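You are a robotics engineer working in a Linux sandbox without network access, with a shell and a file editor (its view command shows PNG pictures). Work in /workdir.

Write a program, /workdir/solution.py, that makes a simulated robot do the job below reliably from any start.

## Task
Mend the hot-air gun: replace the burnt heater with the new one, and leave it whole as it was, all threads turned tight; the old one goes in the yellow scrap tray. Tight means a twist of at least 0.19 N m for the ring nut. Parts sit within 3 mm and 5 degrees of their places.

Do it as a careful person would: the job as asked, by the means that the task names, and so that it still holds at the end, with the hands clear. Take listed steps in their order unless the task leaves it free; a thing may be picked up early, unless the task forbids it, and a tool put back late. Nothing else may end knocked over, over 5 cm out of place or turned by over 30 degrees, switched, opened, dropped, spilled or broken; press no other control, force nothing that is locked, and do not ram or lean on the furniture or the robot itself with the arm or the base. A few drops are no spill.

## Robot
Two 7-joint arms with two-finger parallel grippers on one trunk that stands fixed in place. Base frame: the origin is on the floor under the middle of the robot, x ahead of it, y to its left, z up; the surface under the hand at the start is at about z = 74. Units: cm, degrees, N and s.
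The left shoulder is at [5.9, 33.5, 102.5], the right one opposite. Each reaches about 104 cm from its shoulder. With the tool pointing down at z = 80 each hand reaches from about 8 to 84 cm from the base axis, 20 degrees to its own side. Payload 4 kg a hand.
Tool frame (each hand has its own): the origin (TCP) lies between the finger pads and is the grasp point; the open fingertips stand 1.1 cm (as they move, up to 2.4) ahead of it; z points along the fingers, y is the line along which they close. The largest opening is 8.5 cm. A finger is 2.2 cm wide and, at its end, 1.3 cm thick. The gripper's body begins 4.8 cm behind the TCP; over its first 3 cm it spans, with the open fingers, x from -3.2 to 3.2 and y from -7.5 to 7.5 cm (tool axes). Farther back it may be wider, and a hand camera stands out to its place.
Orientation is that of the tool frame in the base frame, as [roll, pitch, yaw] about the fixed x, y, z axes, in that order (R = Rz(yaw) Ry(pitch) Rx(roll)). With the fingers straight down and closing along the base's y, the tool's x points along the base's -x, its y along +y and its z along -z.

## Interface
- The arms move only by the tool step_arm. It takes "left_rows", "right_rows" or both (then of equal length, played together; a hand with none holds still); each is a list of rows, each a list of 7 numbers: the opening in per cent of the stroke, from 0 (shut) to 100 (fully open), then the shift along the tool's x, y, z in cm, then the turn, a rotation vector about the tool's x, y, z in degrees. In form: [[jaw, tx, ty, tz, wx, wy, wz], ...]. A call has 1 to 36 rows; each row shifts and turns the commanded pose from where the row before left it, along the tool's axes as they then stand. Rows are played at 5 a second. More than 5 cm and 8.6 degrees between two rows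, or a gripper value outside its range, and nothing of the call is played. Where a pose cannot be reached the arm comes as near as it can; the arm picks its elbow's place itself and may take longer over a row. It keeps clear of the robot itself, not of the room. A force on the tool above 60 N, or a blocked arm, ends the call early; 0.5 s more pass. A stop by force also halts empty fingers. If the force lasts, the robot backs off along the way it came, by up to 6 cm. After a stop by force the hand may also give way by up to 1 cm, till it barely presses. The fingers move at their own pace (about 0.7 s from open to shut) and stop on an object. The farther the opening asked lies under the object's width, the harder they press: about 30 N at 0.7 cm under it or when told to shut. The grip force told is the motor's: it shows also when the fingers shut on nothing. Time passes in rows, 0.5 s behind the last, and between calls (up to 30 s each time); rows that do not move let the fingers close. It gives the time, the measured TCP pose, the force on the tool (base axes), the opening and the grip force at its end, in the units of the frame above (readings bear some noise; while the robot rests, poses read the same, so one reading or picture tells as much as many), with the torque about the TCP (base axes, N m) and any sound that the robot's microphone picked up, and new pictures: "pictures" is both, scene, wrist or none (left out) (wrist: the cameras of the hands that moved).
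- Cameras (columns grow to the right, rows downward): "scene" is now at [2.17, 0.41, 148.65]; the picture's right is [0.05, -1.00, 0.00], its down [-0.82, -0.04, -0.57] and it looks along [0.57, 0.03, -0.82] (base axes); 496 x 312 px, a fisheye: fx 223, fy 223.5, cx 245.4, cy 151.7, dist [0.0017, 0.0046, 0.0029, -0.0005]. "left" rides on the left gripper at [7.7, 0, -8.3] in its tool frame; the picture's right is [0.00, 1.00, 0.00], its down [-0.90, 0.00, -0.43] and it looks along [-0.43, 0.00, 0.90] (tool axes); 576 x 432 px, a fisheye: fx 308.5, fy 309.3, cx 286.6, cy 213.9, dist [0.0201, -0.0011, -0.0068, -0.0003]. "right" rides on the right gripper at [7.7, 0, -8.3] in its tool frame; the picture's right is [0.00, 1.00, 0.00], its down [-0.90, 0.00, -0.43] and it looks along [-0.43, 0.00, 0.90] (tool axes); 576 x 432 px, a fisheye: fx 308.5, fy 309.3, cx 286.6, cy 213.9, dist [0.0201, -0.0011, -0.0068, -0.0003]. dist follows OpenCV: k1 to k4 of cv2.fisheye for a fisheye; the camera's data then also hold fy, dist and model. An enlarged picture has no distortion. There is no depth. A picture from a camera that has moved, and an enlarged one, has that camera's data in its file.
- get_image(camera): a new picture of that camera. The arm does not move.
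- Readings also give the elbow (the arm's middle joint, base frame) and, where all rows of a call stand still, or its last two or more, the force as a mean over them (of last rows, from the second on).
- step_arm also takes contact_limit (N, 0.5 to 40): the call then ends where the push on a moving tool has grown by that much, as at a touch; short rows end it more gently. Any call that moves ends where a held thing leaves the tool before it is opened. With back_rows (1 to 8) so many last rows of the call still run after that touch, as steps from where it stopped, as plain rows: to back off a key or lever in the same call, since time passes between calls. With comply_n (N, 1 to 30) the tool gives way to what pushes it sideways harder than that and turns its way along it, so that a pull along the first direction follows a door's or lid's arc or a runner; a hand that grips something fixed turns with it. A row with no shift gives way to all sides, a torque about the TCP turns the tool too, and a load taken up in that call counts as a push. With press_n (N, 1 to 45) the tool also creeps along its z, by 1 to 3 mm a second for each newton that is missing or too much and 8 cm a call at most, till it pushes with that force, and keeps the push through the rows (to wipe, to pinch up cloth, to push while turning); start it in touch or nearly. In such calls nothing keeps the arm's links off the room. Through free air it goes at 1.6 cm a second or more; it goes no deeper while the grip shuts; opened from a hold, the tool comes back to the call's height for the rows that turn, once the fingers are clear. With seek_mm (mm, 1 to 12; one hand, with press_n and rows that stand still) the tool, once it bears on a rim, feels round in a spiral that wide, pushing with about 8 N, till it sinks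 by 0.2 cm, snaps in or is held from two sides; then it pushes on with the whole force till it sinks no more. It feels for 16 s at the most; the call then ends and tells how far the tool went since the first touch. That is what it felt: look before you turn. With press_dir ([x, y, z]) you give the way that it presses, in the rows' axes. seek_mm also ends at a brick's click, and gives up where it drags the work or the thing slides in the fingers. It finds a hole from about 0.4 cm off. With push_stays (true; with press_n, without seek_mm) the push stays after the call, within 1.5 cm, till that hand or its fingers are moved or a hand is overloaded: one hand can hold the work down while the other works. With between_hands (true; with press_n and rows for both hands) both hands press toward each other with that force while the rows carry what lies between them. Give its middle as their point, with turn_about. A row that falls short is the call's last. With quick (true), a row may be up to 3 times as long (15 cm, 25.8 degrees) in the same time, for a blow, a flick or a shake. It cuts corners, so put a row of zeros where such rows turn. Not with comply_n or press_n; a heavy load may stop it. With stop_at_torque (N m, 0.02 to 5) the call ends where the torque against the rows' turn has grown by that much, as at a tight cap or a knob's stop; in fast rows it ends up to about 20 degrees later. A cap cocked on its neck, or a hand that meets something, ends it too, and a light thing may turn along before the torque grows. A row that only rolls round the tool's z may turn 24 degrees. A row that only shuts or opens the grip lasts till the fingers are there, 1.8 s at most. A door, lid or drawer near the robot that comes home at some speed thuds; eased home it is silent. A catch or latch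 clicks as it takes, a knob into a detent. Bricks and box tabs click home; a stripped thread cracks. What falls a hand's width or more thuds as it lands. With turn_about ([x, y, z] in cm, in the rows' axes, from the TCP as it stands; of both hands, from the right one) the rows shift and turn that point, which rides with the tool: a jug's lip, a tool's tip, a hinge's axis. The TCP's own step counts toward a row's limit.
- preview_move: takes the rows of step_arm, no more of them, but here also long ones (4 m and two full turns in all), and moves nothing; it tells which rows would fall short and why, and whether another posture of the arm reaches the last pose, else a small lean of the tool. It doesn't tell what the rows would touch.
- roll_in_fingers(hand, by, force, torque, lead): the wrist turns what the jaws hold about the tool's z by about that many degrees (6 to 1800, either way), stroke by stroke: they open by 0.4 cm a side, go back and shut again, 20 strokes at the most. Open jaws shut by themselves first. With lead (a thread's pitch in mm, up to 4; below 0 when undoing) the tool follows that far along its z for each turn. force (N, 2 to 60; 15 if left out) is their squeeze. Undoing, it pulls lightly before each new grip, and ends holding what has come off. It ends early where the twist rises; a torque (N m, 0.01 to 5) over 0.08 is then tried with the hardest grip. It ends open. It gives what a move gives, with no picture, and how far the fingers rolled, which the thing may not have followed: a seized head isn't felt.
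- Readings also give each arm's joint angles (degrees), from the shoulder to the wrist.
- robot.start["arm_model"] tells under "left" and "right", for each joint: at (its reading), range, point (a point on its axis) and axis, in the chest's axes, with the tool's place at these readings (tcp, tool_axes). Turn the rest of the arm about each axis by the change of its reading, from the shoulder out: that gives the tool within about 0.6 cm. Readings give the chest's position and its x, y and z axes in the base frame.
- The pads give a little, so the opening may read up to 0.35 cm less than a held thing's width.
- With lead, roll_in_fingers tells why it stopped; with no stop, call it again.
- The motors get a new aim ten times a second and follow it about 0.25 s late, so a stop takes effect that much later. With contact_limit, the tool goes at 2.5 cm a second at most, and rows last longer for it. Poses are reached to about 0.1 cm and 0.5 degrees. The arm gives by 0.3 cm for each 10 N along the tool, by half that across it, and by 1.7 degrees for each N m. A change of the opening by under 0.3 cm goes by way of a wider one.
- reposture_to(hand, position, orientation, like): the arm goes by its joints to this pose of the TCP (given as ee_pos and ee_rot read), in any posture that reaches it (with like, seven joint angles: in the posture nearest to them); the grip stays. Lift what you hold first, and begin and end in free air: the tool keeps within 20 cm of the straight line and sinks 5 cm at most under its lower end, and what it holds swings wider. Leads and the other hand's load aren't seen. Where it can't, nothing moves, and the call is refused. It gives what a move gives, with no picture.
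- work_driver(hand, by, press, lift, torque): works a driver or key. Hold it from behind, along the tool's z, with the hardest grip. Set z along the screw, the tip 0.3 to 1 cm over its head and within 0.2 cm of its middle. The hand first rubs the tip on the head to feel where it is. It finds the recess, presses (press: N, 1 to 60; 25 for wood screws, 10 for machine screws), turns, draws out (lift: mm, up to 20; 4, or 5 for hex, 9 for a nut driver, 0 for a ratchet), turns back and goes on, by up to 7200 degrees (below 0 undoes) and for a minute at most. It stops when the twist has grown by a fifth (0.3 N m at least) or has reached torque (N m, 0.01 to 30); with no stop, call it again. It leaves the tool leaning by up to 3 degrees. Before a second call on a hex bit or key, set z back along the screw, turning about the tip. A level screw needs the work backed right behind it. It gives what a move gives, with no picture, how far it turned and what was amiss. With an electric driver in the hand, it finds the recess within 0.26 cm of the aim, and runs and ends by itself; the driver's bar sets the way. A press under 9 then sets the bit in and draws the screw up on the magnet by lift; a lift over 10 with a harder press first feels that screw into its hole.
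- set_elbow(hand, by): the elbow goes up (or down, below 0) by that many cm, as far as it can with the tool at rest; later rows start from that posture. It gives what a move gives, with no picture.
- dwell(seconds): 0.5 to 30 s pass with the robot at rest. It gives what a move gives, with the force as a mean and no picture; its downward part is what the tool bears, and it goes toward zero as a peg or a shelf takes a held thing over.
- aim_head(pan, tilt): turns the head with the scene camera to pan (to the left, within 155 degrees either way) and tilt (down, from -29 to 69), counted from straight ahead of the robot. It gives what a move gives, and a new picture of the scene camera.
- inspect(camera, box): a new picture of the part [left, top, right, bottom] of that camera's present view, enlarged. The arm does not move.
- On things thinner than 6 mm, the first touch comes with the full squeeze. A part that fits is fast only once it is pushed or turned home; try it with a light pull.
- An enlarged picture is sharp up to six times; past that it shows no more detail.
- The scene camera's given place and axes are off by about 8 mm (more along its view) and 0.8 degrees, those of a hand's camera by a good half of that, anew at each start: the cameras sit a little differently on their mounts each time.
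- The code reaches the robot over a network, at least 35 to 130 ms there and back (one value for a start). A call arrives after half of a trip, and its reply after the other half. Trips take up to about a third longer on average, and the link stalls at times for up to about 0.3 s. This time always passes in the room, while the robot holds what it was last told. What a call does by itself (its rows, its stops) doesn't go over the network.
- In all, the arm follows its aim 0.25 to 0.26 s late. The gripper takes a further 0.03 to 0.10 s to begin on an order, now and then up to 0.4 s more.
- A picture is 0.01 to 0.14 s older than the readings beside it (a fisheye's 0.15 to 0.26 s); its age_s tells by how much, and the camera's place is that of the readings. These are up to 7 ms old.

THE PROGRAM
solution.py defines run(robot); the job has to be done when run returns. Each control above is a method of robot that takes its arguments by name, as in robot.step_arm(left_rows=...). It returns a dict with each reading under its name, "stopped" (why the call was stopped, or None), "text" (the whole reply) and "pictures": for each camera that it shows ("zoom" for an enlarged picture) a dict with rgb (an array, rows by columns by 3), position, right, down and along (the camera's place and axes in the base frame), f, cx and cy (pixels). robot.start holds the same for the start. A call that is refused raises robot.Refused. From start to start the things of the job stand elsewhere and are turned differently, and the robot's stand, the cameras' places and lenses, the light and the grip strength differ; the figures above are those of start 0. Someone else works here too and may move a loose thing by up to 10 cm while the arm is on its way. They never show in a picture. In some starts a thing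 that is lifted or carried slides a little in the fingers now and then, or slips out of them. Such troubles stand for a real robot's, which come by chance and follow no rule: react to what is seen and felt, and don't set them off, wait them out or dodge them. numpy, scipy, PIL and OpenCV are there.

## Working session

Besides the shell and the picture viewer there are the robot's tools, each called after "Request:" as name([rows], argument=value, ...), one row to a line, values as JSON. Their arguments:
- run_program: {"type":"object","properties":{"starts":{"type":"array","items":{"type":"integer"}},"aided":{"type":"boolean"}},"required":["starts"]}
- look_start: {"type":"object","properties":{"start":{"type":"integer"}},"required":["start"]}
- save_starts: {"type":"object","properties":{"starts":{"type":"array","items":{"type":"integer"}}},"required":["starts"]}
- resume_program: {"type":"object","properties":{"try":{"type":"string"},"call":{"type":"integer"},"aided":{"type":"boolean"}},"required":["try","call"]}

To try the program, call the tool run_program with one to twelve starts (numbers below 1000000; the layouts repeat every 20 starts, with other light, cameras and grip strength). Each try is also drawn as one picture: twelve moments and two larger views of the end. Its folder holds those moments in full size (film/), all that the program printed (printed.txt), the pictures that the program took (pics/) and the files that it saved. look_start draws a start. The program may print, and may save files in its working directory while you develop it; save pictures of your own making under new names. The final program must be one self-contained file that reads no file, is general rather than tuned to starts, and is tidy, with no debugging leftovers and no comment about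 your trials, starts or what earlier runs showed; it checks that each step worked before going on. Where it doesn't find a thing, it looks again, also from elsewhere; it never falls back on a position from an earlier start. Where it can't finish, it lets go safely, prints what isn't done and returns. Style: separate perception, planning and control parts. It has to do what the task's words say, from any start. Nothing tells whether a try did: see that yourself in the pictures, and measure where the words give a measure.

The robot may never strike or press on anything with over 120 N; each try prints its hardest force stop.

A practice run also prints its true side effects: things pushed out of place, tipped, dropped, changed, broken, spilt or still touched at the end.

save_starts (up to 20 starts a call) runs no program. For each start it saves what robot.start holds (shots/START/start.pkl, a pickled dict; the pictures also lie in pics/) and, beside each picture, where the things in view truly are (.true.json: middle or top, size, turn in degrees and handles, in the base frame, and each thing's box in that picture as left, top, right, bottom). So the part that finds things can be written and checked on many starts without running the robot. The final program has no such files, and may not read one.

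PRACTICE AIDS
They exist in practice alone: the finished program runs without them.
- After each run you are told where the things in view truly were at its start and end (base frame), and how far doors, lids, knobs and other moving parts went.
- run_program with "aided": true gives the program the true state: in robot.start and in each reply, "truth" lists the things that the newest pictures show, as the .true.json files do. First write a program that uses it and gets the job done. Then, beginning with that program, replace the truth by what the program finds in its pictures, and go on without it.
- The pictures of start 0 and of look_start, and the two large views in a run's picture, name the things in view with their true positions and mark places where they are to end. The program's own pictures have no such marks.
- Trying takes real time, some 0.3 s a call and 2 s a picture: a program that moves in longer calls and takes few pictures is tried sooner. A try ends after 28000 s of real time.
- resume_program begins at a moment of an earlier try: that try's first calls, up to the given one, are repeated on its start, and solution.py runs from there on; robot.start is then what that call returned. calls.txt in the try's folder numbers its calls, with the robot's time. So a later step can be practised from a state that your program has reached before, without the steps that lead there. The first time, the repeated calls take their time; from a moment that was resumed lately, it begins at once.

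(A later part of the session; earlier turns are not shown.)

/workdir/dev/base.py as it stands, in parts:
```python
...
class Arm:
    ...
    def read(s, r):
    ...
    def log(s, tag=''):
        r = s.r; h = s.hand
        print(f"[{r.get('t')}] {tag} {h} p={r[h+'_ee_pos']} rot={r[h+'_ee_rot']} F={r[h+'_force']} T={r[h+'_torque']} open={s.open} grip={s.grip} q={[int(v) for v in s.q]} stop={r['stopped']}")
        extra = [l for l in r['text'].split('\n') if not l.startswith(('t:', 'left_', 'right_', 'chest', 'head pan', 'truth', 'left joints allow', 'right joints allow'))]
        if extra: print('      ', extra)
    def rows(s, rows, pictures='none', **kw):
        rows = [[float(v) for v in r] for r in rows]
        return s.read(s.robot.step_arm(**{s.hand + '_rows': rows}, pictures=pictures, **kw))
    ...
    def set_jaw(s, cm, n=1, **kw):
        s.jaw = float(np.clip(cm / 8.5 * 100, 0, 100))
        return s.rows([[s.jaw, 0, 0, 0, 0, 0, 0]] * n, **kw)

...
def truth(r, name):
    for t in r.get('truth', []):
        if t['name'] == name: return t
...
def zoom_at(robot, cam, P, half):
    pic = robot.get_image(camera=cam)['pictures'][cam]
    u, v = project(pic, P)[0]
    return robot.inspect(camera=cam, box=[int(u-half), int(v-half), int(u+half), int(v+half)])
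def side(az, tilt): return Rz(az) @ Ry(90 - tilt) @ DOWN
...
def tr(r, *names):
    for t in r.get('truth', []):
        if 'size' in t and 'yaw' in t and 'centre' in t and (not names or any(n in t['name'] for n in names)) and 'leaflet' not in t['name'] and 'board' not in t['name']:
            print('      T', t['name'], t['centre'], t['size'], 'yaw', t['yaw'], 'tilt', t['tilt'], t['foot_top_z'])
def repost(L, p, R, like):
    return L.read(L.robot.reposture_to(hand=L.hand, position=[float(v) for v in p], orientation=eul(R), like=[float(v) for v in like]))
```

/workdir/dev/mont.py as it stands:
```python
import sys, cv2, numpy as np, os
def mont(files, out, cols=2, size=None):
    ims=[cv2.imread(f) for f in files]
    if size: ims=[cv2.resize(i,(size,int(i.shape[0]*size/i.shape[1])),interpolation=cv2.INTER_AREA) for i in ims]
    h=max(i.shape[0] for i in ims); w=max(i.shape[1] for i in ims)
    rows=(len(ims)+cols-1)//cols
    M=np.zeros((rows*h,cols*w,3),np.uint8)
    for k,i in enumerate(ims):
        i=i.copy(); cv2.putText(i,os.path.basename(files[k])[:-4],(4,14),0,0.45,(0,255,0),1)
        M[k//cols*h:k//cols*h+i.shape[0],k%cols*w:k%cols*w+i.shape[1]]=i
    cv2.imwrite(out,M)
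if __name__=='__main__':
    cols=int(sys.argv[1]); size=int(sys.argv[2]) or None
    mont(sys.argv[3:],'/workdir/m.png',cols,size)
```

```bash
cd /workdir; cut -c1-200 runs/009_start0/printed.txt | grep -v 'new heater'; tail -2 runs/009_start0/calls.txt; python3 dev/mont.py 3 0 $(ls runs/009_start0/pics/*zoom.png) $(ls runs/009_start0/pics/*left.png | tail -1) $(ls runs/009_start0/pics/*scene.png | tail -1)
```

```text
[252.2] at heater left p=[53.36, -2.52, 92.83] rot=[-179.9, -65.7, -90.1] F=[0.0, 0.0, -0.8] T=[0.0, -0.04, -0.01] open=6.04 grip=0.0 q=[20, 47, 18, 100, 90, -77, -36] stop=None
[254.1] grip left p=[53.36, -2.52, 92.84] rot=[-179.8, -65.7, -90.2] F=[0.5, 0.0, -0.2] T=[0.0, 0.0, -0.03] open=1.68 grip=29.8 q=[20, 47, 18, 100, 90, -77, -36] stop=None
[255.7] pull left p=[53.35, -2.54, 92.94] rot=[-179.8, -65.7, -90.2] F=[-0.1, -0.1, -0.5] T=[0.01, -0.02, 0.0] open=1.66 grip=29.7 q=[20, 46, 18, 100, 90, -77, -36] stop=None
      T burnt heater [53.3, -2.5, 90.8] [1.7, 1.7, 7.8] yaw -90.0 tilt 0 [86.9, 94.7]
      T hot-air gun handle [53.3, -2.5, 82.0] [5.6, 3.9, 13.2] yaw -90.0 tilt 0 [75.4, 88.6]
[257.3] pull left p=[53.37, -2.6, 93.14] rot=[-179.9, -65.7, -90.1] F=[0.5, 0.0, 0.0] T=[0.04, 0.01, -0.03] open=1.66 grip=29.9 q=[21, 46, 18, 100, 90, -77, -37] stop=None
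      T burnt heater [53.4, -2.6, 91.0] [1.7, 1.7, 7.8] yaw -90.0 tilt 0 [87.1, 94.9]
      T hot-air gun handle [53.3, -2.5, 82.0] [5.6, 3.9, 13.2] yaw -90.0 tilt 0 [75.4, 88.6]
[258.9] pull left p=[53.38, -2.67, 93.3] rot=[-179.8, -65.7, -90.2] F=[0.0, 0.1, -0.1] T=[0.03, -0.01, -0.01] open=1.66 grip=29.9 q=[21, 46, 18, 100, 90, -77, -37] stop=None
      T burnt heater [53.4, -2.6, 91.2] [1.7, 1.7, 7.8] yaw -90.0 tilt 0 [87.3, 95.1]
      T hot-air gun handle [53.3, -2.5, 82.0] [5.6, 3.9, 13.2] yaw -90.0 tilt 0 [75.4, 88.6]
[260.5] pull left p=[53.36, -2.65, 93.4] rot=[-179.8, -65.7, -90.1] F=[-0.2, 0.1, 0.5] T=[0.02, -0.03, 0.02] open=1.66 grip=29.8 q=[21, 46, 19, 100, 90, -77, -37] stop=None
      T burnt heater [53.4, -2.6, 91.3] [1.7, 1.7, 7.8] yaw -90.0 tilt 0 [87.4, 95.2]
      T hot-air gun handle [53.3, -2.5, 82.0] [5.6, 3.9, 13.2] yaw -90.0 tilt 0 [75.4, 88.6]
[262.2] pull left p=[53.36, -2.61, 93.59] rot=[-179.8, -65.7, -90.1] F=[0.0, 0.5, 0.0] T=[0.0, 0.02, 0.02] open=1.66 grip=29.7 q=[21, 46, 19, 100, 90, -77, -37] stop=None
      T burnt heater [53.4, -2.6, 91.5] [1.7, 1.7, 7.8] yaw -90.0 tilt 0 [87.5, 95.4]
      T hot-air gun handle [53.3, -2.5, 82.0] [5.6, 3.9, 13.2] yaw -90.0 tilt 0 [75.4, 88.6]
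[263.8] pull left p=[53.33, -2.64, 93.7] rot=[-179.8, -65.7, -90.1] F=[0.2, 0.3, -0.8] T=[-0.01, 0.04, 0.01] open=1.66 grip=29.7 q=[21, 46, 19, 100, 90, -77, -37] stop=None
      T burnt heater [53.4, -2.6, 91.6] [1.7, 1.7, 7.8] yaw -90.0 tilt 0 [87.6, 95.5]
      T hot-air gun handle [53.3, -2.5, 82.0] [5.6, 3.9, 13.2] yaw -90.0 tilt 0 [75.4, 88.6]
[265.4] pull left p=[53.45, -2.67, 93.84] rot=[-179.9, -65.7, -90.1] F=[-0.6, -0.4, 0.0] T=[0.03, 0.04, 0.0] open=1.66 grip=30.0 q=[21, 46, 19, 99, 90, -77, -38] stop=None
      T burnt heater [53.4, -2.6, 91.7] [1.7, 1.7, 7.8] yaw -90.0 tilt 0 [87.8, 95.6]
      T hot-air gun handle [53.4, -2.6, 82.0] [5.6, 3.9, 13.2] yaw -90.0 tilt 0 [75.4, 88.6]
[267.1] pull left p=[53.44, -2.67, 94.02] rot=[-179.9, -65.7, -90.1] F=[-0.8, 0.8, 0.1] T=[0.06, 0.04, 0.0] open=1.66 grip=29.6 q=[21, 45, 19, 99, 90, -77, -38] stop=None
      T burnt heater [53.4, -2.6, 91.9] [1.7, 1.7, 7.8] yaw -90.0 tilt 0 [88.0, 95.8]
      T hot-air gun handle [53.4, -2.6, 82.0] [5.6, 3.9, 13.2] yaw -90.0 tilt 0 [75.4, 88.6]
[268.5] 3cm left p=[53.26, -2.44, 95.99] rot=[-179.7, -66.2, -90.2] F=[0.1, 0.0, -0.8] T=[-0.01, 0.0, -0.01] open=1.66 grip=30.3 q=[20, 43, 19, 100, 91, -77, -40] stop=None
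      T burnt heater [53.3, -2.4, 93.9] [1.7, 1.7, 7.8] yaw -90.0 tilt 0 [89.9, 97.8]
      T hot-air gun handle [53.3, -2.5, 82.0] [5.6, 3.9, 13.2] yaw -90.0 tilt 0 [75.4, 88.6]
137 267.1 s step_arm
138 268.5 s step_arm
```

View /workdir/m.png

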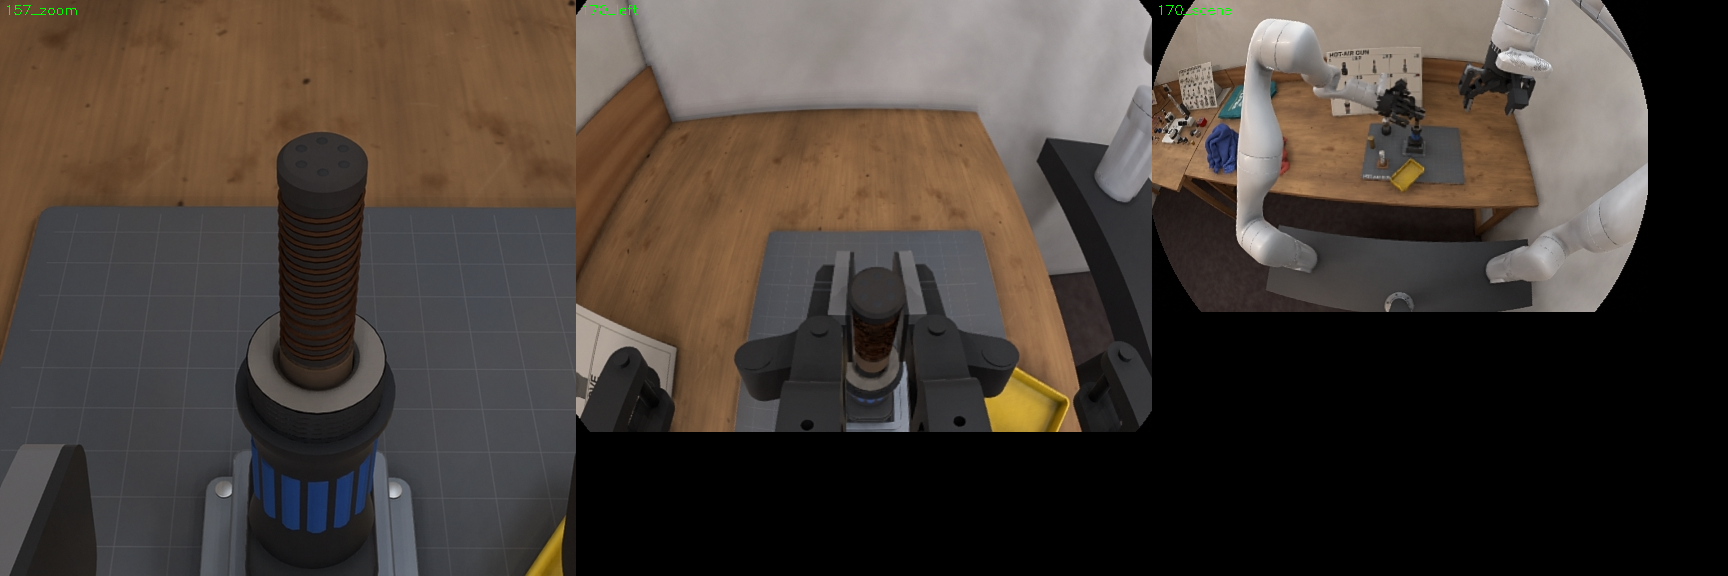

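```bash
cd /workdir; cat > dev/e7.py <<'EOF'
def run(robot):
    np.set_printoptions(precision=2, suppress=True)
    L = Arm(robot, 'left'); L.jaw = 70
    R = side(90, 24); P = np.array([53.3, 10, 100.])
    repost(L, P, R, [10, 52, 3, 100, 93, -69, -30]); L.log('re')
    cp, cR = P.copy(), R.copy()
    def err(tag): print(tag, L.r['t'], L.p - cp, np.degrees(Rot.from_matrix(L.R @ cR.T).as_rotvec()), L.F, L.T)
    err('re')
    rng = np.random.default_rng(0)
    for k in range(12):
        d = rng.normal(size=3) * (2.0 if k < 5 else 0.3 if k < 8 else 0.05)
        n = 3
        L.rows([[L.jaw, *(cR.T @ d / n), 0, 0, 0]] * n); cp += d
        print('move', d); err('  end ')
        L.rows([[L.jaw, 0, 0, 0, 0, 0, 0]] * 2); err('  +0.9')
        L.read(robot.dwell(seconds=1.5)); err('  dwell')
    for k in range(10):
        L.rows([[L.jaw, *(cR.T @ [0, 0, -0.5]), 0, 0, 0]]); cp += [0, 0, -0.5]; err('down')
EOF
cat dev/base.py dev/e7.py > solution.py
```

```text
(no output)
```

Request:
run_program(starts=[0])

```text
start 0: the program ran to its end; ended at 70 s after 47 calls; force stops 0; side effects: none; picture: runs/010_start0/film.png
truly, at the start (base frame, cm): new heater middle [45.3, 9.5, 79.2], turned -90.0 degrees; steel barrel middle [53.3, -2.5, 92.4], turned -90.0 degrees; air nozzle middle [53.3, -2.5, 97.0], turned -90.0 degrees; ring nut middle [53.3, -2.5, 89.0], turned -90.0 degrees; scrap yellow top [40.4, -0.2, 75.3], turned -38.0 degrees; hot-air gun handle middle [53.3, -2.5, 82.0], turned -90.0 degrees; yellow scrap tray middle [40.4, -0.2, 76.1], turned -38.0 degrees
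truly, at the end (base frame, cm): new heater middle [45.3, 9.5, 79.2], turned -90.0 degrees; steel barrel middle [53.3, -2.5, 92.4], turned -90.0 degrees; air nozzle middle [53.3, -2.5, 97.0], turned -90.0 degrees; ring nut middle [53.3, -2.5, 89.0], turned -90.0 degrees; scrap yellow top [40.4, -0.2, 75.3], turned -38.0 degrees; hot-air gun handle middle [53.3, -2.5, 82.0], turned -90.0 degrees; yellow scrap tray middle [40.4, -0.2, 76.1], turned -38.0 degrees; hot-air gun board middle [52.3, -2.5, 76.5], turned -90.0 degrees; hot-air gun leaflet middle [82.0, 16.3, 87.3], turned -83.0 degrees
8  0.1] [-0.03  0.01  0.  ]
  +0.9 38.9 [ 0.05 -0.07 -0.02] [ 0.1  -0.24  0.15] [-0.2 -0.4  0.7] [-0.01  0.01  0.  ]
  dwell 41.0 [ 0.05 -0.07 -0.02] [ 0.1  -0.24  0.15] [ 0.4 -0.7 -0.2] [-0.01  0.03  0.  ]
move [ 0.41 -0.2   0.11]
  end  42.2 [ 0.04  0.06 -0.14] [ 0.1  -0.24  0.15] [-0.3 -0.4 -0.2] [ 0.   -0.02  0.  ]
  +0.9 43.2 [ 0.03  0.04 -0.13] [ 0.1  -0.24  0.15] [-0.3 -0.1  0.7] [ 0.03 -0.02 -0.02]
  dwell 45.3 [ 0.03  0.04 -0.13] [ 0.1  -0.24  0.15] [-0.2  0.  -1.3] [ 0.02 -0.02 -0.02]
move [ 0.05  0.   -0.04]
  end  46.5 [-0.02  0.03  0.02] [ 0.1  -0.24  0.15] [-0.5 -0.4  0.3] [-0.04 -0.01  0.02]
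  +0.9 47.5 [-0.01  0.02  0.03] [ 0.1  -0.24  0.15] [ 0.2 -0.5  0. ] [0.01 0.   0.  ]
  dwell 49.6 [-0.01  0.03  0.02] [ 0.1  -0.24  0.15] [-0.3  0.1  0.8] [-0.01  0.    0.02]
move [-0.05 -0.02  0.01]
  end  50.8 [0.02 0.06 0.11] [ 0.1  -0.24  0.15] [0.5 0.3 0.6] [0.01 0.02 0.01]
  +0.9 51.8 [0.02 0.06 0.11] [ 0.1  -0.24  0.15] [ 0.  -0.2 -0.3] [ 0.01  0.   -0.01]
  dwell 53.9 [0.02 0.06 0.11] [ 0.1  -0.24  0.15] [-0.4 -0.1  0.5] [ 0.01 -0.03  0.01]
move [-0.05 -0.01 -0.01]
  end  55.1 [ 0.07 -0.07  0.14] [ 0.1  -0.24  0.15] [ 0.4  0.5 -0.4] [ 0.01 -0.03 -0.03]
  +0.9 56.1 [ 0.08 -0.06  0.15] [ 0.1  -0.24  0.15] [ 0.1 -1.   0. ] [0.02 0.01 0.01]
  dwell 58.2 [ 0.08 -0.05  0.14] [ 0.1  -0.24  0.15] [0.1 0.3 0.6] [ 0.    0.   -0.03]
move [0.03 0.01 0.02]
  end  59.4 [-0.01 -0.07  0.09] [ 0.1  -0.24  0.15] [1.4 0.4 0.7] [-0.01  0.   -0.01]
  +0.9 60.4 [-0.01 -0.07  0.09] [ 0.1  -0.24  0.15] [ 0.2 -0.5  0.2] [-0.02  0.   -0.01]
  dwell 62.5 [-0.01 -0.07  0.09] [ 0.1  -0.24  0.15] [-0.2 -0.4  0.2] [ 0.01 -0.01  0.  ]
down 63.2 [-0.02  0.08  0.03] [ 0.1  -0.2   0.06] [ 0.8 -0.4 -0.1] [-0.01 -0.01 -0.01]
down 64.1 [-0.02  0.07  0.1 ] [ 0.1  -0.2   0.16] [ 0.3 -0.1 -0.4] [ 0.02 -0.03  0.  ]
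down 64.9 [-0.02  0.08  0.03] [ 0.1  -0.29  0.14] [ 0.6 -0.3  0.6] [ 0.07 -0.05  0.01]
down 65.7 [ 0.09  0.09 -0.  ] [ 0.1  -0.2   0.06] [-0.3 -0.4 -0.6] [ 0.01 -0.02 -0.01]
down 66.5 [0.1  0.07 0.07] [ 0.1  -0.2   0.16] [ 0.8 -0.3 -1.3] [-0.02 -0.02 -0.03]
down 67.3 [ 0.01 -0.02  0.05] [ 0.1  -0.2   0.06] [ 0.5 -0.7  0.3] [-0.01  0.01 -0.02]
down 68.1 [ 0.03 -0.01  0.01] [ 0.1  -0.2   0.06] [ 0.1 -0.2 -0.4] [-0.01  0.03  0.02]
down 68.9 [ 0.02 -0.01 -0.03] [ 0.1  -0.2   0.16] [-0.1 -0.9 -0.8] [0.01 0.   0.03]
down 69.7 [0.04 0.01 0.07] [ 0.1  -0.2   0.06] [0.7 0.7 0.3] [-0.01 -0.01  0.03]
down 70.5 [ 0.04 -0.02  0.09] [ 0.1  -0.24  0.05] [-0.6 -0.2 -0.1] [-0.03 -0.03 -0.03]
```

```bash
cd /workdir; cat runs/010_start0/printed.txt | head -40
```

```text
[10.9] re left p=[53.3, 10.01, 99.94] rot=[-179.5, -65.9, -90.3] F=[0.1, 0.1, -0.4] T=[-0.03, -0.02, 0.06] open=8.52 grip=0.0 q=[0, 38, 9, 98, 107, -81, -42] stop=None
re 10.9 [ 0.    0.01 -0.06] [ 0.1  -0.2   0.16] [ 0.1  0.1 -0.4] [-0.03 -0.02  0.06]
move [ 0.25 -0.26  1.28]
  end  12.1 [ 0.11 -0.02  0.08] [ 0.2  -0.29  0.04] [0.  0.1 0.3] [ 0.01 -0.02  0.01]
  +0.9 13.2 [ 0.1  -0.01  0.03] [ 0.1  -0.24  0.15] [-1.   0.1 -0.4] [ 0.01 -0.03  0.  ]
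  dwell 15.2 [ 0.1  -0.01  0.04] [ 0.1  -0.24  0.15] [ 0.3 -0.1  0.1] [-0.03  0.04 -0.02]
move [ 0.21 -1.07  0.72]
  end  16.5 [-0.   -0.06  0.11] [ 0.1  -0.24  0.15] [ 0.  -0.6  0.3] [-0.02  0.03 -0.01]
  +0.9 17.5 [ 0.01 -0.04  0.11] [ 0.1  -0.24  0.15] [ 0.3  0.  -0.6] [ 0.01 -0.01  0.  ]
  dwell 19.5 [ 0.01 -0.04  0.11] [ 0.1  -0.24  0.15] [-1.  -0.3 -0.1] [-0.02  0.01  0.01]
move [ 2.61  1.89 -1.41]
  end  20.8 [ 0.07 -0.09 -0.06] [ 0.1  -0.2   0.06] [-0.2 -0.3  0.4] [-0.04  0.02  0.01]
  +0.9 21.7 [ 0.04 -0.12 -0.04] [ 0.1  -0.24  0.15] [ 0.6 -0.7  0.3] [ 0.   -0.01 -0.02]
  dwell 23.8 [ 0.04 -0.12 -0.05] [ 0.1  -0.24  0.15] [ 0.2 -0.2  0.1] [ 0.   -0.02  0.  ]
move [-2.53 -1.25  0.08]
  end  25.0 [-0.03 -0.17  0.08] [ 0.1  -0.24  0.15] [ 0.1 -0.2  0.8] [-0.02  0.02  0.02]
  +0.9 26.0 [ 0.   -0.14  0.08] [ 0.1  -0.24  0.15] [0.5 0.  0.1] [ 0.01  0.   -0.03]
  dwell 28.1 [ 0.   -0.14  0.08] [ 0.1  -0.24  0.15] [0.  0.2 0.2] [-0.01 -0.02  0.01]
move [-4.65 -0.44 -2.49]
  end  29.3 [ 0.03 -0.07  0.06] [ 0.1  -0.33  0.23] [ 0.7  0.5 -0.1] [-0.03  0.01  0.01]
  +0.9 30.3 [ 0.05 -0.07  0.05] [ 0.1  -0.24  0.15] [0.2 0.1 0.5] [0.01 0.   0.01]
  dwell 32.4 [ 0.05 -0.07  0.06] [ 0.1  -0.24  0.15] [ 0.6 -0.8 -0.2] [-0.01  0.    0.  ]
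move [-0.22 -0.16 -0.09]
  end  33.6 [ 0.02 -0.06  0.02] [ 0.1  -0.24  0.15] [0.5 0.8 0.2] [ 0.03  0.   -0.01]
  +0.9 34.6 [ 0.03 -0.04  0.01] [ 0.1  -0.24  0.15] [ 0.3  0.5 -0.4] [0.03 0.   0.  ]
  dwell 36.7 [ 0.03 -0.04  0.01] [ 0.1  -0.24  0.15] [ 0.7 -0.8  0.4] [-0.03  0.04  0.  ]
move [ 0.12  0.31 -0.04]
  end  37.9 [ 0.06 -0.05 -0.02] [ 0.1  -0.24  0.15] [-0.1  0.8  0.1] [-0.03  0.01  0.  ]
  +0.9 38.9 [ 0.05 -0.07 -0.02] [ 0.1  -0.24  0.15] [-0.2 -0.4  0.7] [-0.01  0.01  0.  ]
  dwell 41.0 [ 0.05 -0.07 -0.02] [ 0.1  -0.24  0.15] [ 0.4 -0.7 -0.2] [-0.01  0.03  0.  ]
move [ 0.41 -0.2   0.11]
  end  42.2 [ 0.04  0.06 -0.14] [ 0.1  -0.24  0.15] [-0.3 -0.4 -0.2] [ 0.   -0.02  0.  ]
  +0.9 43.2 [ 0.03  0.04 -0.13] [ 0.1  -0.24  0.15] [-0.3 -0.1  0.7] [ 0.03 -0.02 -0.02]
  dwell 45.3 [ 0.03  0.04 -0.13] [ 0.1  -0.24  0.15] [-0.2  0.  -1.3] [ 0.02 -0.02 -0.02]
move [ 0.05  0.   -0.04]
  end  46.5 [-0.02  0.03  0.02] [ 0.1  -0.24  0.15] [-0.5 -0.4  0.3] [-0.04 -0.01  0.02]
  +0.9 47.5 [-0.01  0.02  0.03] [ 0.1  -0.24  0.15] [ 0.2 -0.5  0. ] [0.01 0.   0.  ]
  dwell 49.6 [-0.01  0.03  0.02] [ 0.1  -0.24  0.15] [-0.3  0.1  0.8] [-0.01  0.    0.02]
move [-0.05 -0.02  0.01]
  end  50.8 [0.02 0.06 0.11] [ 0.1  -0.24  0.15] [0.5 0.3 0.6] [0.01 0.02 0.01]
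```

```bash
cd /workdir; cat > dev/ctl.py <<'EOF'
Z = np.array([0, 0, 1.0])
class Arm2(Arm):
    """tracks the commanded pose"""
    def __init__(s, robot, hand, jaw=100.):
        super().__init__(robot, hand); s.jaw = jaw
        s.ap, s.aR, s.n = s.p.copy(), s.R.copy(), 1
    def rows(s, rows, pictures='none', **kw):
        r = super().rows(rows, pictures, **kw)
        moved = False; turned = False
        for row in rows:
            s.ap = s.ap + s.aR @ np.array(row[1:4]); s.aR = s.aR @ Rot.from_rotvec(row[4:7], degrees=True).as_matrix()
            moved |= bool(np.any(np.abs(row[1:]) > 1e-6)); turned |= bool(np.any(np.abs(row[4:]) > 1e-6))
        if r['stopped'] or 'press_n' in kw or 'comply_n' in kw or np.linalg.norm(s.ap - s.p) > 0.6:
            s.ap, s.aR, s.n = s.p.copy(), s.R.copy(), 1
        elif moved:
            s.n = min(s.n + 1, 8); s.ap += (s.p - s.ap) / s.n
            if turned: s.aR = s.aR @ Rot.from_rotvec(Rot.from_matrix(s.aR.T @ s.R).as_rotvec() / s.n).as_matrix()
        return r
    def plan(s, p, R, step=3.0, turn=8.0):
        keep = s.p, s.R; s.p, s.R = s.ap, s.aR
        rows = super().plan(p, R, step, turn); s.p, s.R = keep
        if np.abs(np.array(rows)[:, 4:]).sum() < 0.3:
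            rows = [r[:4] + [0, 0, 0] for r in rows]
        return rows
    def go(s, p, R=None, **kw):
        return super().go(p, s.aR if R is None else R, **kw)
def inhand(L, name):
    t = truth(L.r, name)
    if t: print('      inhand', name, np.round(L.R.T @ (np.array(t['centre']) - L.p), 2), 'tilt', t['tilt'], 'yaw', t['yaw'], t['centre'])
    else: print('      inhand', name, 'unseen')
EOF
cat > dev/e8.py <<'EOF'
import time
def run(robot):
    np.set_printoptions(precision=2, suppress=True)
    L = Arm2(robot, 'left', 10.); t0 = time.time()
    G = np.array([53.3, -2.5, 0]); H = np.array([45.3, 9.5, 0]); R = side(90, 24)
    L.go(G + [-8, -3, 104], R); L.log()
    repost(L, [42, 5, 108], side(90, 60), [-6.1, 20.4, -18.0, 79.6, -14.0, 77.8, 82.0]); L.log('re'); L = Arm2(type('o', (), dict(start=L.r))(), 'left', 10.); L.robot = robot
    T = np.array([40.4, -0.2, 0]); az = -38 + 180; Rt = side(az, 114)
    top = -np.array([np.cos(np.radians(az)), np.sin(np.radians(az)), 0])
    L.go(T + 2.1 * top + 100 * Z, Rt); L.log('over tray')
    L.go(T + 2.1 * top + 81 * Z, Rt, pictures='both'); L.log('low'); inhand(L, 'burnt heater')
    L.go(T + 2.1 * top + 76 * Z, Rt, step=0.5, contact_limit=3, pictures='wrist'); L.log('touch'); inhand(L, 'burnt heater')
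    L.go(L.ap + 0.2 * Z); L.set_jaw(3, 2); L.go(L.ap + 22 * Z, pictures='wrist'); tr(L.r, 'heater', 'tray')
    print('real', time.time() - t0)
    L.go(H + [0, 10, 100], side(90, 60), jaw=60); L.log()
    L.go(H + 81.3 * Z - 7 * R[:, 2], R); L.log()
    L.go(H + 81.3 * Z, R, step=2); L.log('at'); L.set_jaw(0.8, 2); L.log('grip')
    L.go(H + 85 * Z, step=1); L.go(H + 96 * Z); L.go(G + 95.6 * Z, pictures='wrist'); L.log('over'); inhand(L, 'new heater')
    zoom_at(robot, 'left', G + 93 * Z, 75)
    L.go(G + 92 * Z, step=0.3, contact_limit=3, pictures='wrist'); L.log('in'); inhand(L, 'new heater')
    L.set_jaw(5, 2); L.go(L.ap - 8 * R[:, 2], pictures='wrist'); tr(L.r, 'heater', 'handle')
    zoom_at(robot, 'left', G + 92 * Z, 90)
    for name, P, zg, w, zl, zt in (('mica hood', np.array([53.2, 14.6, 0]), 79.3, 1.4, 100.2, 93.0), ('steel barrel', np.array([61.3, 9.6, 0]), 79.5, 1.9, 101.6, 93.2)):
        L.go(P + 95 * Z - 7 * R[:, 2]); L.go(P + zg * Z - 7 * R[:, 2]); L.go(P + zg * Z, step=2); L.log('at'); L.set_jaw(w, 2); L.log('grip')
        L.go(P + zl * Z); L.go(G + zl * Z, pictures='wrist'); L.log('over'); inhand(L, name)
        zoom_at(robot, 'left', G + (zl - 1) * Z, 75)
        L.go(G + (zt - 0.8) * Z, step=0.4, contact_limit=3, pictures='wrist'); L.log('in'); inhand(L, name)
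        L.set_jaw(5, 2); L.go(L.ap - 8 * R[:, 2], pictures='wrist'); tr(L.r, 'hood', 'barrel', 'nut', 'ring', 'handle')
    print('real', time.time() - t0)
EOF
cat dev/base.py dev/ctl.py dev/e8.py > solution.py
```

```text
(no output)
```

Request:
resume_program(try="009_start0", call=138, aided=true)

```text
start 0: the program crashed; ended at 270 s after 2 calls; force stops 0; side effects: wj heater old is still touched; picture: runs/011_start0/film.png
truly, at the start (base frame, cm): new heater middle [45.3, 9.5, 79.2], turned -90.0 degrees; steel barrel middle [53.3, -2.5, 92.4], turned -90.0 degrees; air nozzle middle [53.3, -2.5, 97.0], turned -90.0 degrees; ring nut middle [53.3, -2.5, 89.0], turned -90.0 degrees; scrap yellow top [40.4, -0.2, 75.3], turned -38.0 degrees; hot-air gun handle middle [53.3, -2.5, 82.0], turned -90.0 degrees; yellow scrap tray middle [40.4, -0.2, 76.1], turned -38.0 degrees
truly, at the end (base frame, cm): new heater middle [45.3, 9.5, 79.2], turned -90.0 degrees; mica hood middle [53.2, 14.6, 78.0], turned -87.0 degrees; steel barrel middle [61.3, 9.6, 78.7], turned -87.0 degrees; ring nut middle [61.3, 9.6, 76.2], turned -85.0 degrees; burnt heater middle [45.5, -5.4, 102.0], turned -90.0 degrees; scrap yellow top [40.4, -0.2, 75.3], turned -38.0 degrees; hot-air gun handle middle [53.3, -2.5, 82.0], turned -90.0 degrees; yellow scrap tray middle [40.4, -0.2, 76.1], turned -38.0 degrees; hot-air gun board middle [52.3, -2.5, 76.5], turned -90.0 degrees
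[269.9]  left p=[45.53, -5.43, 104.11] rot=[-179.7, -65.6, -90.1] F=[0.0, 1.0, -0.2] T=[-0.01, -0.01, -0.01] open=1.64 grip=29.9 q=[28, 27, 19, 110, 93, -71, -47] stop=None
Traceback (most recent call last):
  File "solution.py", line 118, in run
    repost(L, [42, 5, 108], side(90, 60), [-6.1, 20.4, -18.0, 79.6, -14.0, 77.8, 82.0]); L.log('re'); L = Arm2(type('o', (), dict(start=L.r))(), 'left', 10.); L.robot = robot
    ~~~~~~^^^^^^^^^^^^^^^^^^^^^^^^^^^^^^^^^^^^^^^^^^^^^^^^^^^^^^^^^^^^^^^^^^^^^^^^^^^^^
  File "solution.py", line 81, in repost
    return L.read(L.robot.reposture_to(hand=L.hand, position=[float(v) for v in p], orientation=eul(R), like=[float(v) for v in like]))
                  ~~~~~~~~~~~~~~~~~~~~^^^^^^^^^^^^^^^^^^^^^^^^^^^^^^^^^^^^^^^^^^^^^^^^^^^^^^^^^^^^^^^^^^^^^^^^^^^^^^^^^^^^^^^^^^^^^^^^
Refused: it found no way there; nothing moved
```

```bash
cd /workdir; cut -c1-190 runs/011_start0/printed.txt; tail -2 runs/011_start0/calls.txt; python3 dev/mont.py 3 0 $(ls runs/011_start0/pics/*zoom.png) $(ls runs/011_start0/pics/*left.png | sed -n '3p;4p')
```

```text
[269.9]  left p=[45.53, -5.43, 104.11] rot=[-179.7, -65.6, -90.1] F=[0.0, 1.0, -0.2] T=[-0.01, -0.01, -0.01] open=1.64 grip=29.9 q=[28, 27, 19, 110, 93, -71, -47] stop=None
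Traceback (most recent call last):
  File "solution.py", line 118, in run
    repost(L, [42, 5, 108], side(90, 60), [-6.1, 20.4, -18.0, 79.6, -14.0, 77.8, 82.0]); L.log('re'); L = Arm2(type('o', (), dict(start=L.r))(), 'left', 10.); L.robot = robot
    ~~~~~~^^^^^^^^^^^^^^^^^^^^^^^^^^^^^^^^^^^^^^^^^^^^^^^^^^^^^^^^^^^^^^^^^^^^^^^^^^^^^
  File "solution.py", line 81, in repost
    return L.read(L.robot.reposture_to(hand=L.hand, position=[float(v) for v in p], orientation=eul(R), like=[float(v) for v in like]))
                  ~~~~~~~~~~~~~~~~~~~~^^^^^^^^^^^^^^^^^^^^^^^^^^^^^^^^^^^^^^^^^^^^^^^^^^^^^^^^^^^^^^^^^^^^^^^^^^^^^^^^^^^^^^^^^^^^^^^^
Refused: it found no way there; nothing moved
138 268.4 s step_arm
139 269.9 s step_armls: cannot access 'runs/011_start0/pics/*zoom.png': No such file or directory
Traceback (most recent call last):
  File "/workdir/dev/mont.py", line 14, in <module>
    mont(sys.argv[3:],'/workdir/m.png',cols,size)
    ~~~~^^^^^^^^^^^^^^^^^^^^^^^^^^^^^^^^^^^^^^^^^
  File "/workdir/dev/mont.py", line 5, in mont
    h=max(i.shape[0] for i in ims); w=max(i.shape[1] for i in ims)
ValueError: max() iterable argument is empty
```

```bash
cd /workdir; cat > dev/e9.py <<'EOF'
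import time
def srows(L, deg, dz, jaw):
    n = int(np.ceil(abs(deg) / 8.5)); up = L.aR.T @ Z
    return [[jaw, *(up * dz / n), *(up * deg / n)]] * n
def J(cm): return cm / 8.5 * 100
def still(j): return [[j, 0, 0, 0, 0, 0, 0]]
def run(robot):
    np.set_printoptions(precision=2, suppress=True)
    L = Arm2(robot, 'left'); t0 = time.time()
    G = np.array(truth(robot.start, 'ring nut')['centre']) * [1, 1, 0]; H = np.array(truth(robot.start, 'new heater')['centre']) * [1, 1, 0]
    tray = truth(robot.start, 'scrap yellow')
    lo, hi, tilt = (52, 103, 20) if G[0] < 60 else (65, 116, 20)
    L.go(G + [-3, 20, 108], side(90, 70)); L.log()
    R = side(hi, tilt)
    L.go(G + 88.9 * Z - 9 * R[:, 2], R, jaw=J(5.6)); L.go(G + 88.9 * Z, R, step=2); L.log('at nut')
    for k in range(23):
        L.rows(still(J(5.6)) + srows(L, lo - hi, 0, J(5.6)) + still(J(3.5)) + srows(L, hi - lo, 0.028, J(3.5))); 
        if k % 4 == 0: L.log('un')
    L.set_jaw(5.6, pictures='wrist'); tr(L.r, 'nut', 'handle', 'barrel'); print('real', time.time() - t0)
    R = side(85, tilt)
    parks = (('steel barrel', G + [9.5, 7, 0], 93.2, 13.7, 1.9, 101.6), ('mica hood', G + [8, 16.5, 0], 93.0, 13.7, 1.4, 100.2))
    for name, P, zg, dz, w, zl in parks:
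        L.go(G + zg * Z, R, step=2); L.set_jaw(w); L.log('grip')
        L.go(G + zl * Z, step=1.5, pictures='wrist'); L.log('lifted'); inhand(L, name)
        L.go(P + zl * Z); L.go(P + (zg - dz + 1.5) * Z, pictures='wrist'); L.log('carried'); inhand(L, name)
        L.go(P + (zg - dz - 1) * Z, step=0.5, contact_limit=3); L.log('down')
        L.set_jaw(5.2); L.go(L.ap - 5 * R[:, 2]); L.go(L.ap * [1, 1, 0] + 95 * Z); L.go(G + 93 * Z - 7 * R[:, 2])
    L.go(G + 92.8 * Z, step=2); L.set_jaw(0.9); L.log('grip')
    L.go(G + 97 * Z, step=1.5, pictures='wrist'); inhand(L, 'burnt heater')
    T = np.array(tray['top']) * [1, 1, 0]; az = (tray['yaw'] - 20) % 180 + 20; Rt = side(az, 90 + tilt)
    top = -np.array([np.cos(np.radians(az)), np.sin(np.radians(az)), 0])
    L.go(T + 2.1 * top + 102 * Z, Rt); L.log('over tray')
    L.go(T + 2.1 * top + 79 * Z, Rt, pictures='wrist'); L.log('low'); inhand(L, 'burnt heater')
    L.go(T + 2.1 * top + 76 * Z, Rt, step=0.5, contact_limit=3); L.log('touch')
    L.go(L.ap + 0.2 * Z); L.set_jaw(2.8); L.go(L.ap + 22 * Z, pictures='wrist'); tr(L.r, 'heater', 'tray')
    L.go(H + 96 * Z - 7 * R[:, 2], R, jaw=60); L.log()
    L.go(H + 81.3 * Z - 7 * R[:, 2], R); L.log()
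    L.go(H + 81.3 * Z, R, step=2); L.log('at'); L.set_jaw(0.8); L.log('grip')
    L.go(H + 85 * Z, step=1.5); L.go(H + 95.6 * Z); L.go(G + 95.6 * Z, pictures='wrist'); L.log('over'); inhand(L, 'new heater')
    L.go(G + 92 * Z, step=0.4, contact_limit=3, pictures='wrist'); L.log('in'); inhand(L, 'new heater')
    L.set_jaw(5.2); L.go(L.ap - 6 * R[:, 2], pictures='wrist'); tr(L.r, 'heater', 'handle')
    for name, P, zg, dz, w, zl in parks[::-1]:
        L.go(P + 95 * Z - 5 * R[:, 2], pictures='wrist'); P = np.array(truth(L.r, name)['centre']) * [1, 1, 0]
        L.go(P + (zg - dz) * Z - 5 * R[:, 2]); L.go(P + (zg - dz) * Z, step=2); L.set_jaw(w); L.log('grip')
        L.go(P + zl * Z); L.go(G + zl * Z, pictures='wrist'); L.log('over'); inhand(L, name)
        L.go(G + (zg - 0.8) * Z, step=0.5, contact_limit=3, pictures='wrist'); L.log('in'); inhand(L, name)
        L.set_jaw(5.6); L.go(L.ap - 6 * R[:, 2], pictures='wrist'); tr(L.r, 'hood', 'barrel', 'nut', 'ring', 'handle')
    print('real', time.time() - t0)
    R = side(lo, tilt); L.go(G + 89.5 * Z, R, step=2)
    for k in range(30):
        L.rows(still(J(5.6)) + srows(L, hi - lo, 0, J(5.6)) + still(J(3.5)))
        L.jaw = J(3.5); L.rows(srows(L, lo - hi, -0.028, J(3.5)), stop_at_torque=0.15); L.log('tight %d' % k)
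        if L.r['stopped']: break
    L.read(robot.get_image(camera='left')); tr(L.r, 'hood', 'barrel', 'nut', 'ring', 'handle')
    print('real', time.time() - t0)
EOF
cat dev/base.py dev/ctl.py dev/e9.py > solution.py
```

```text
(no output)
```

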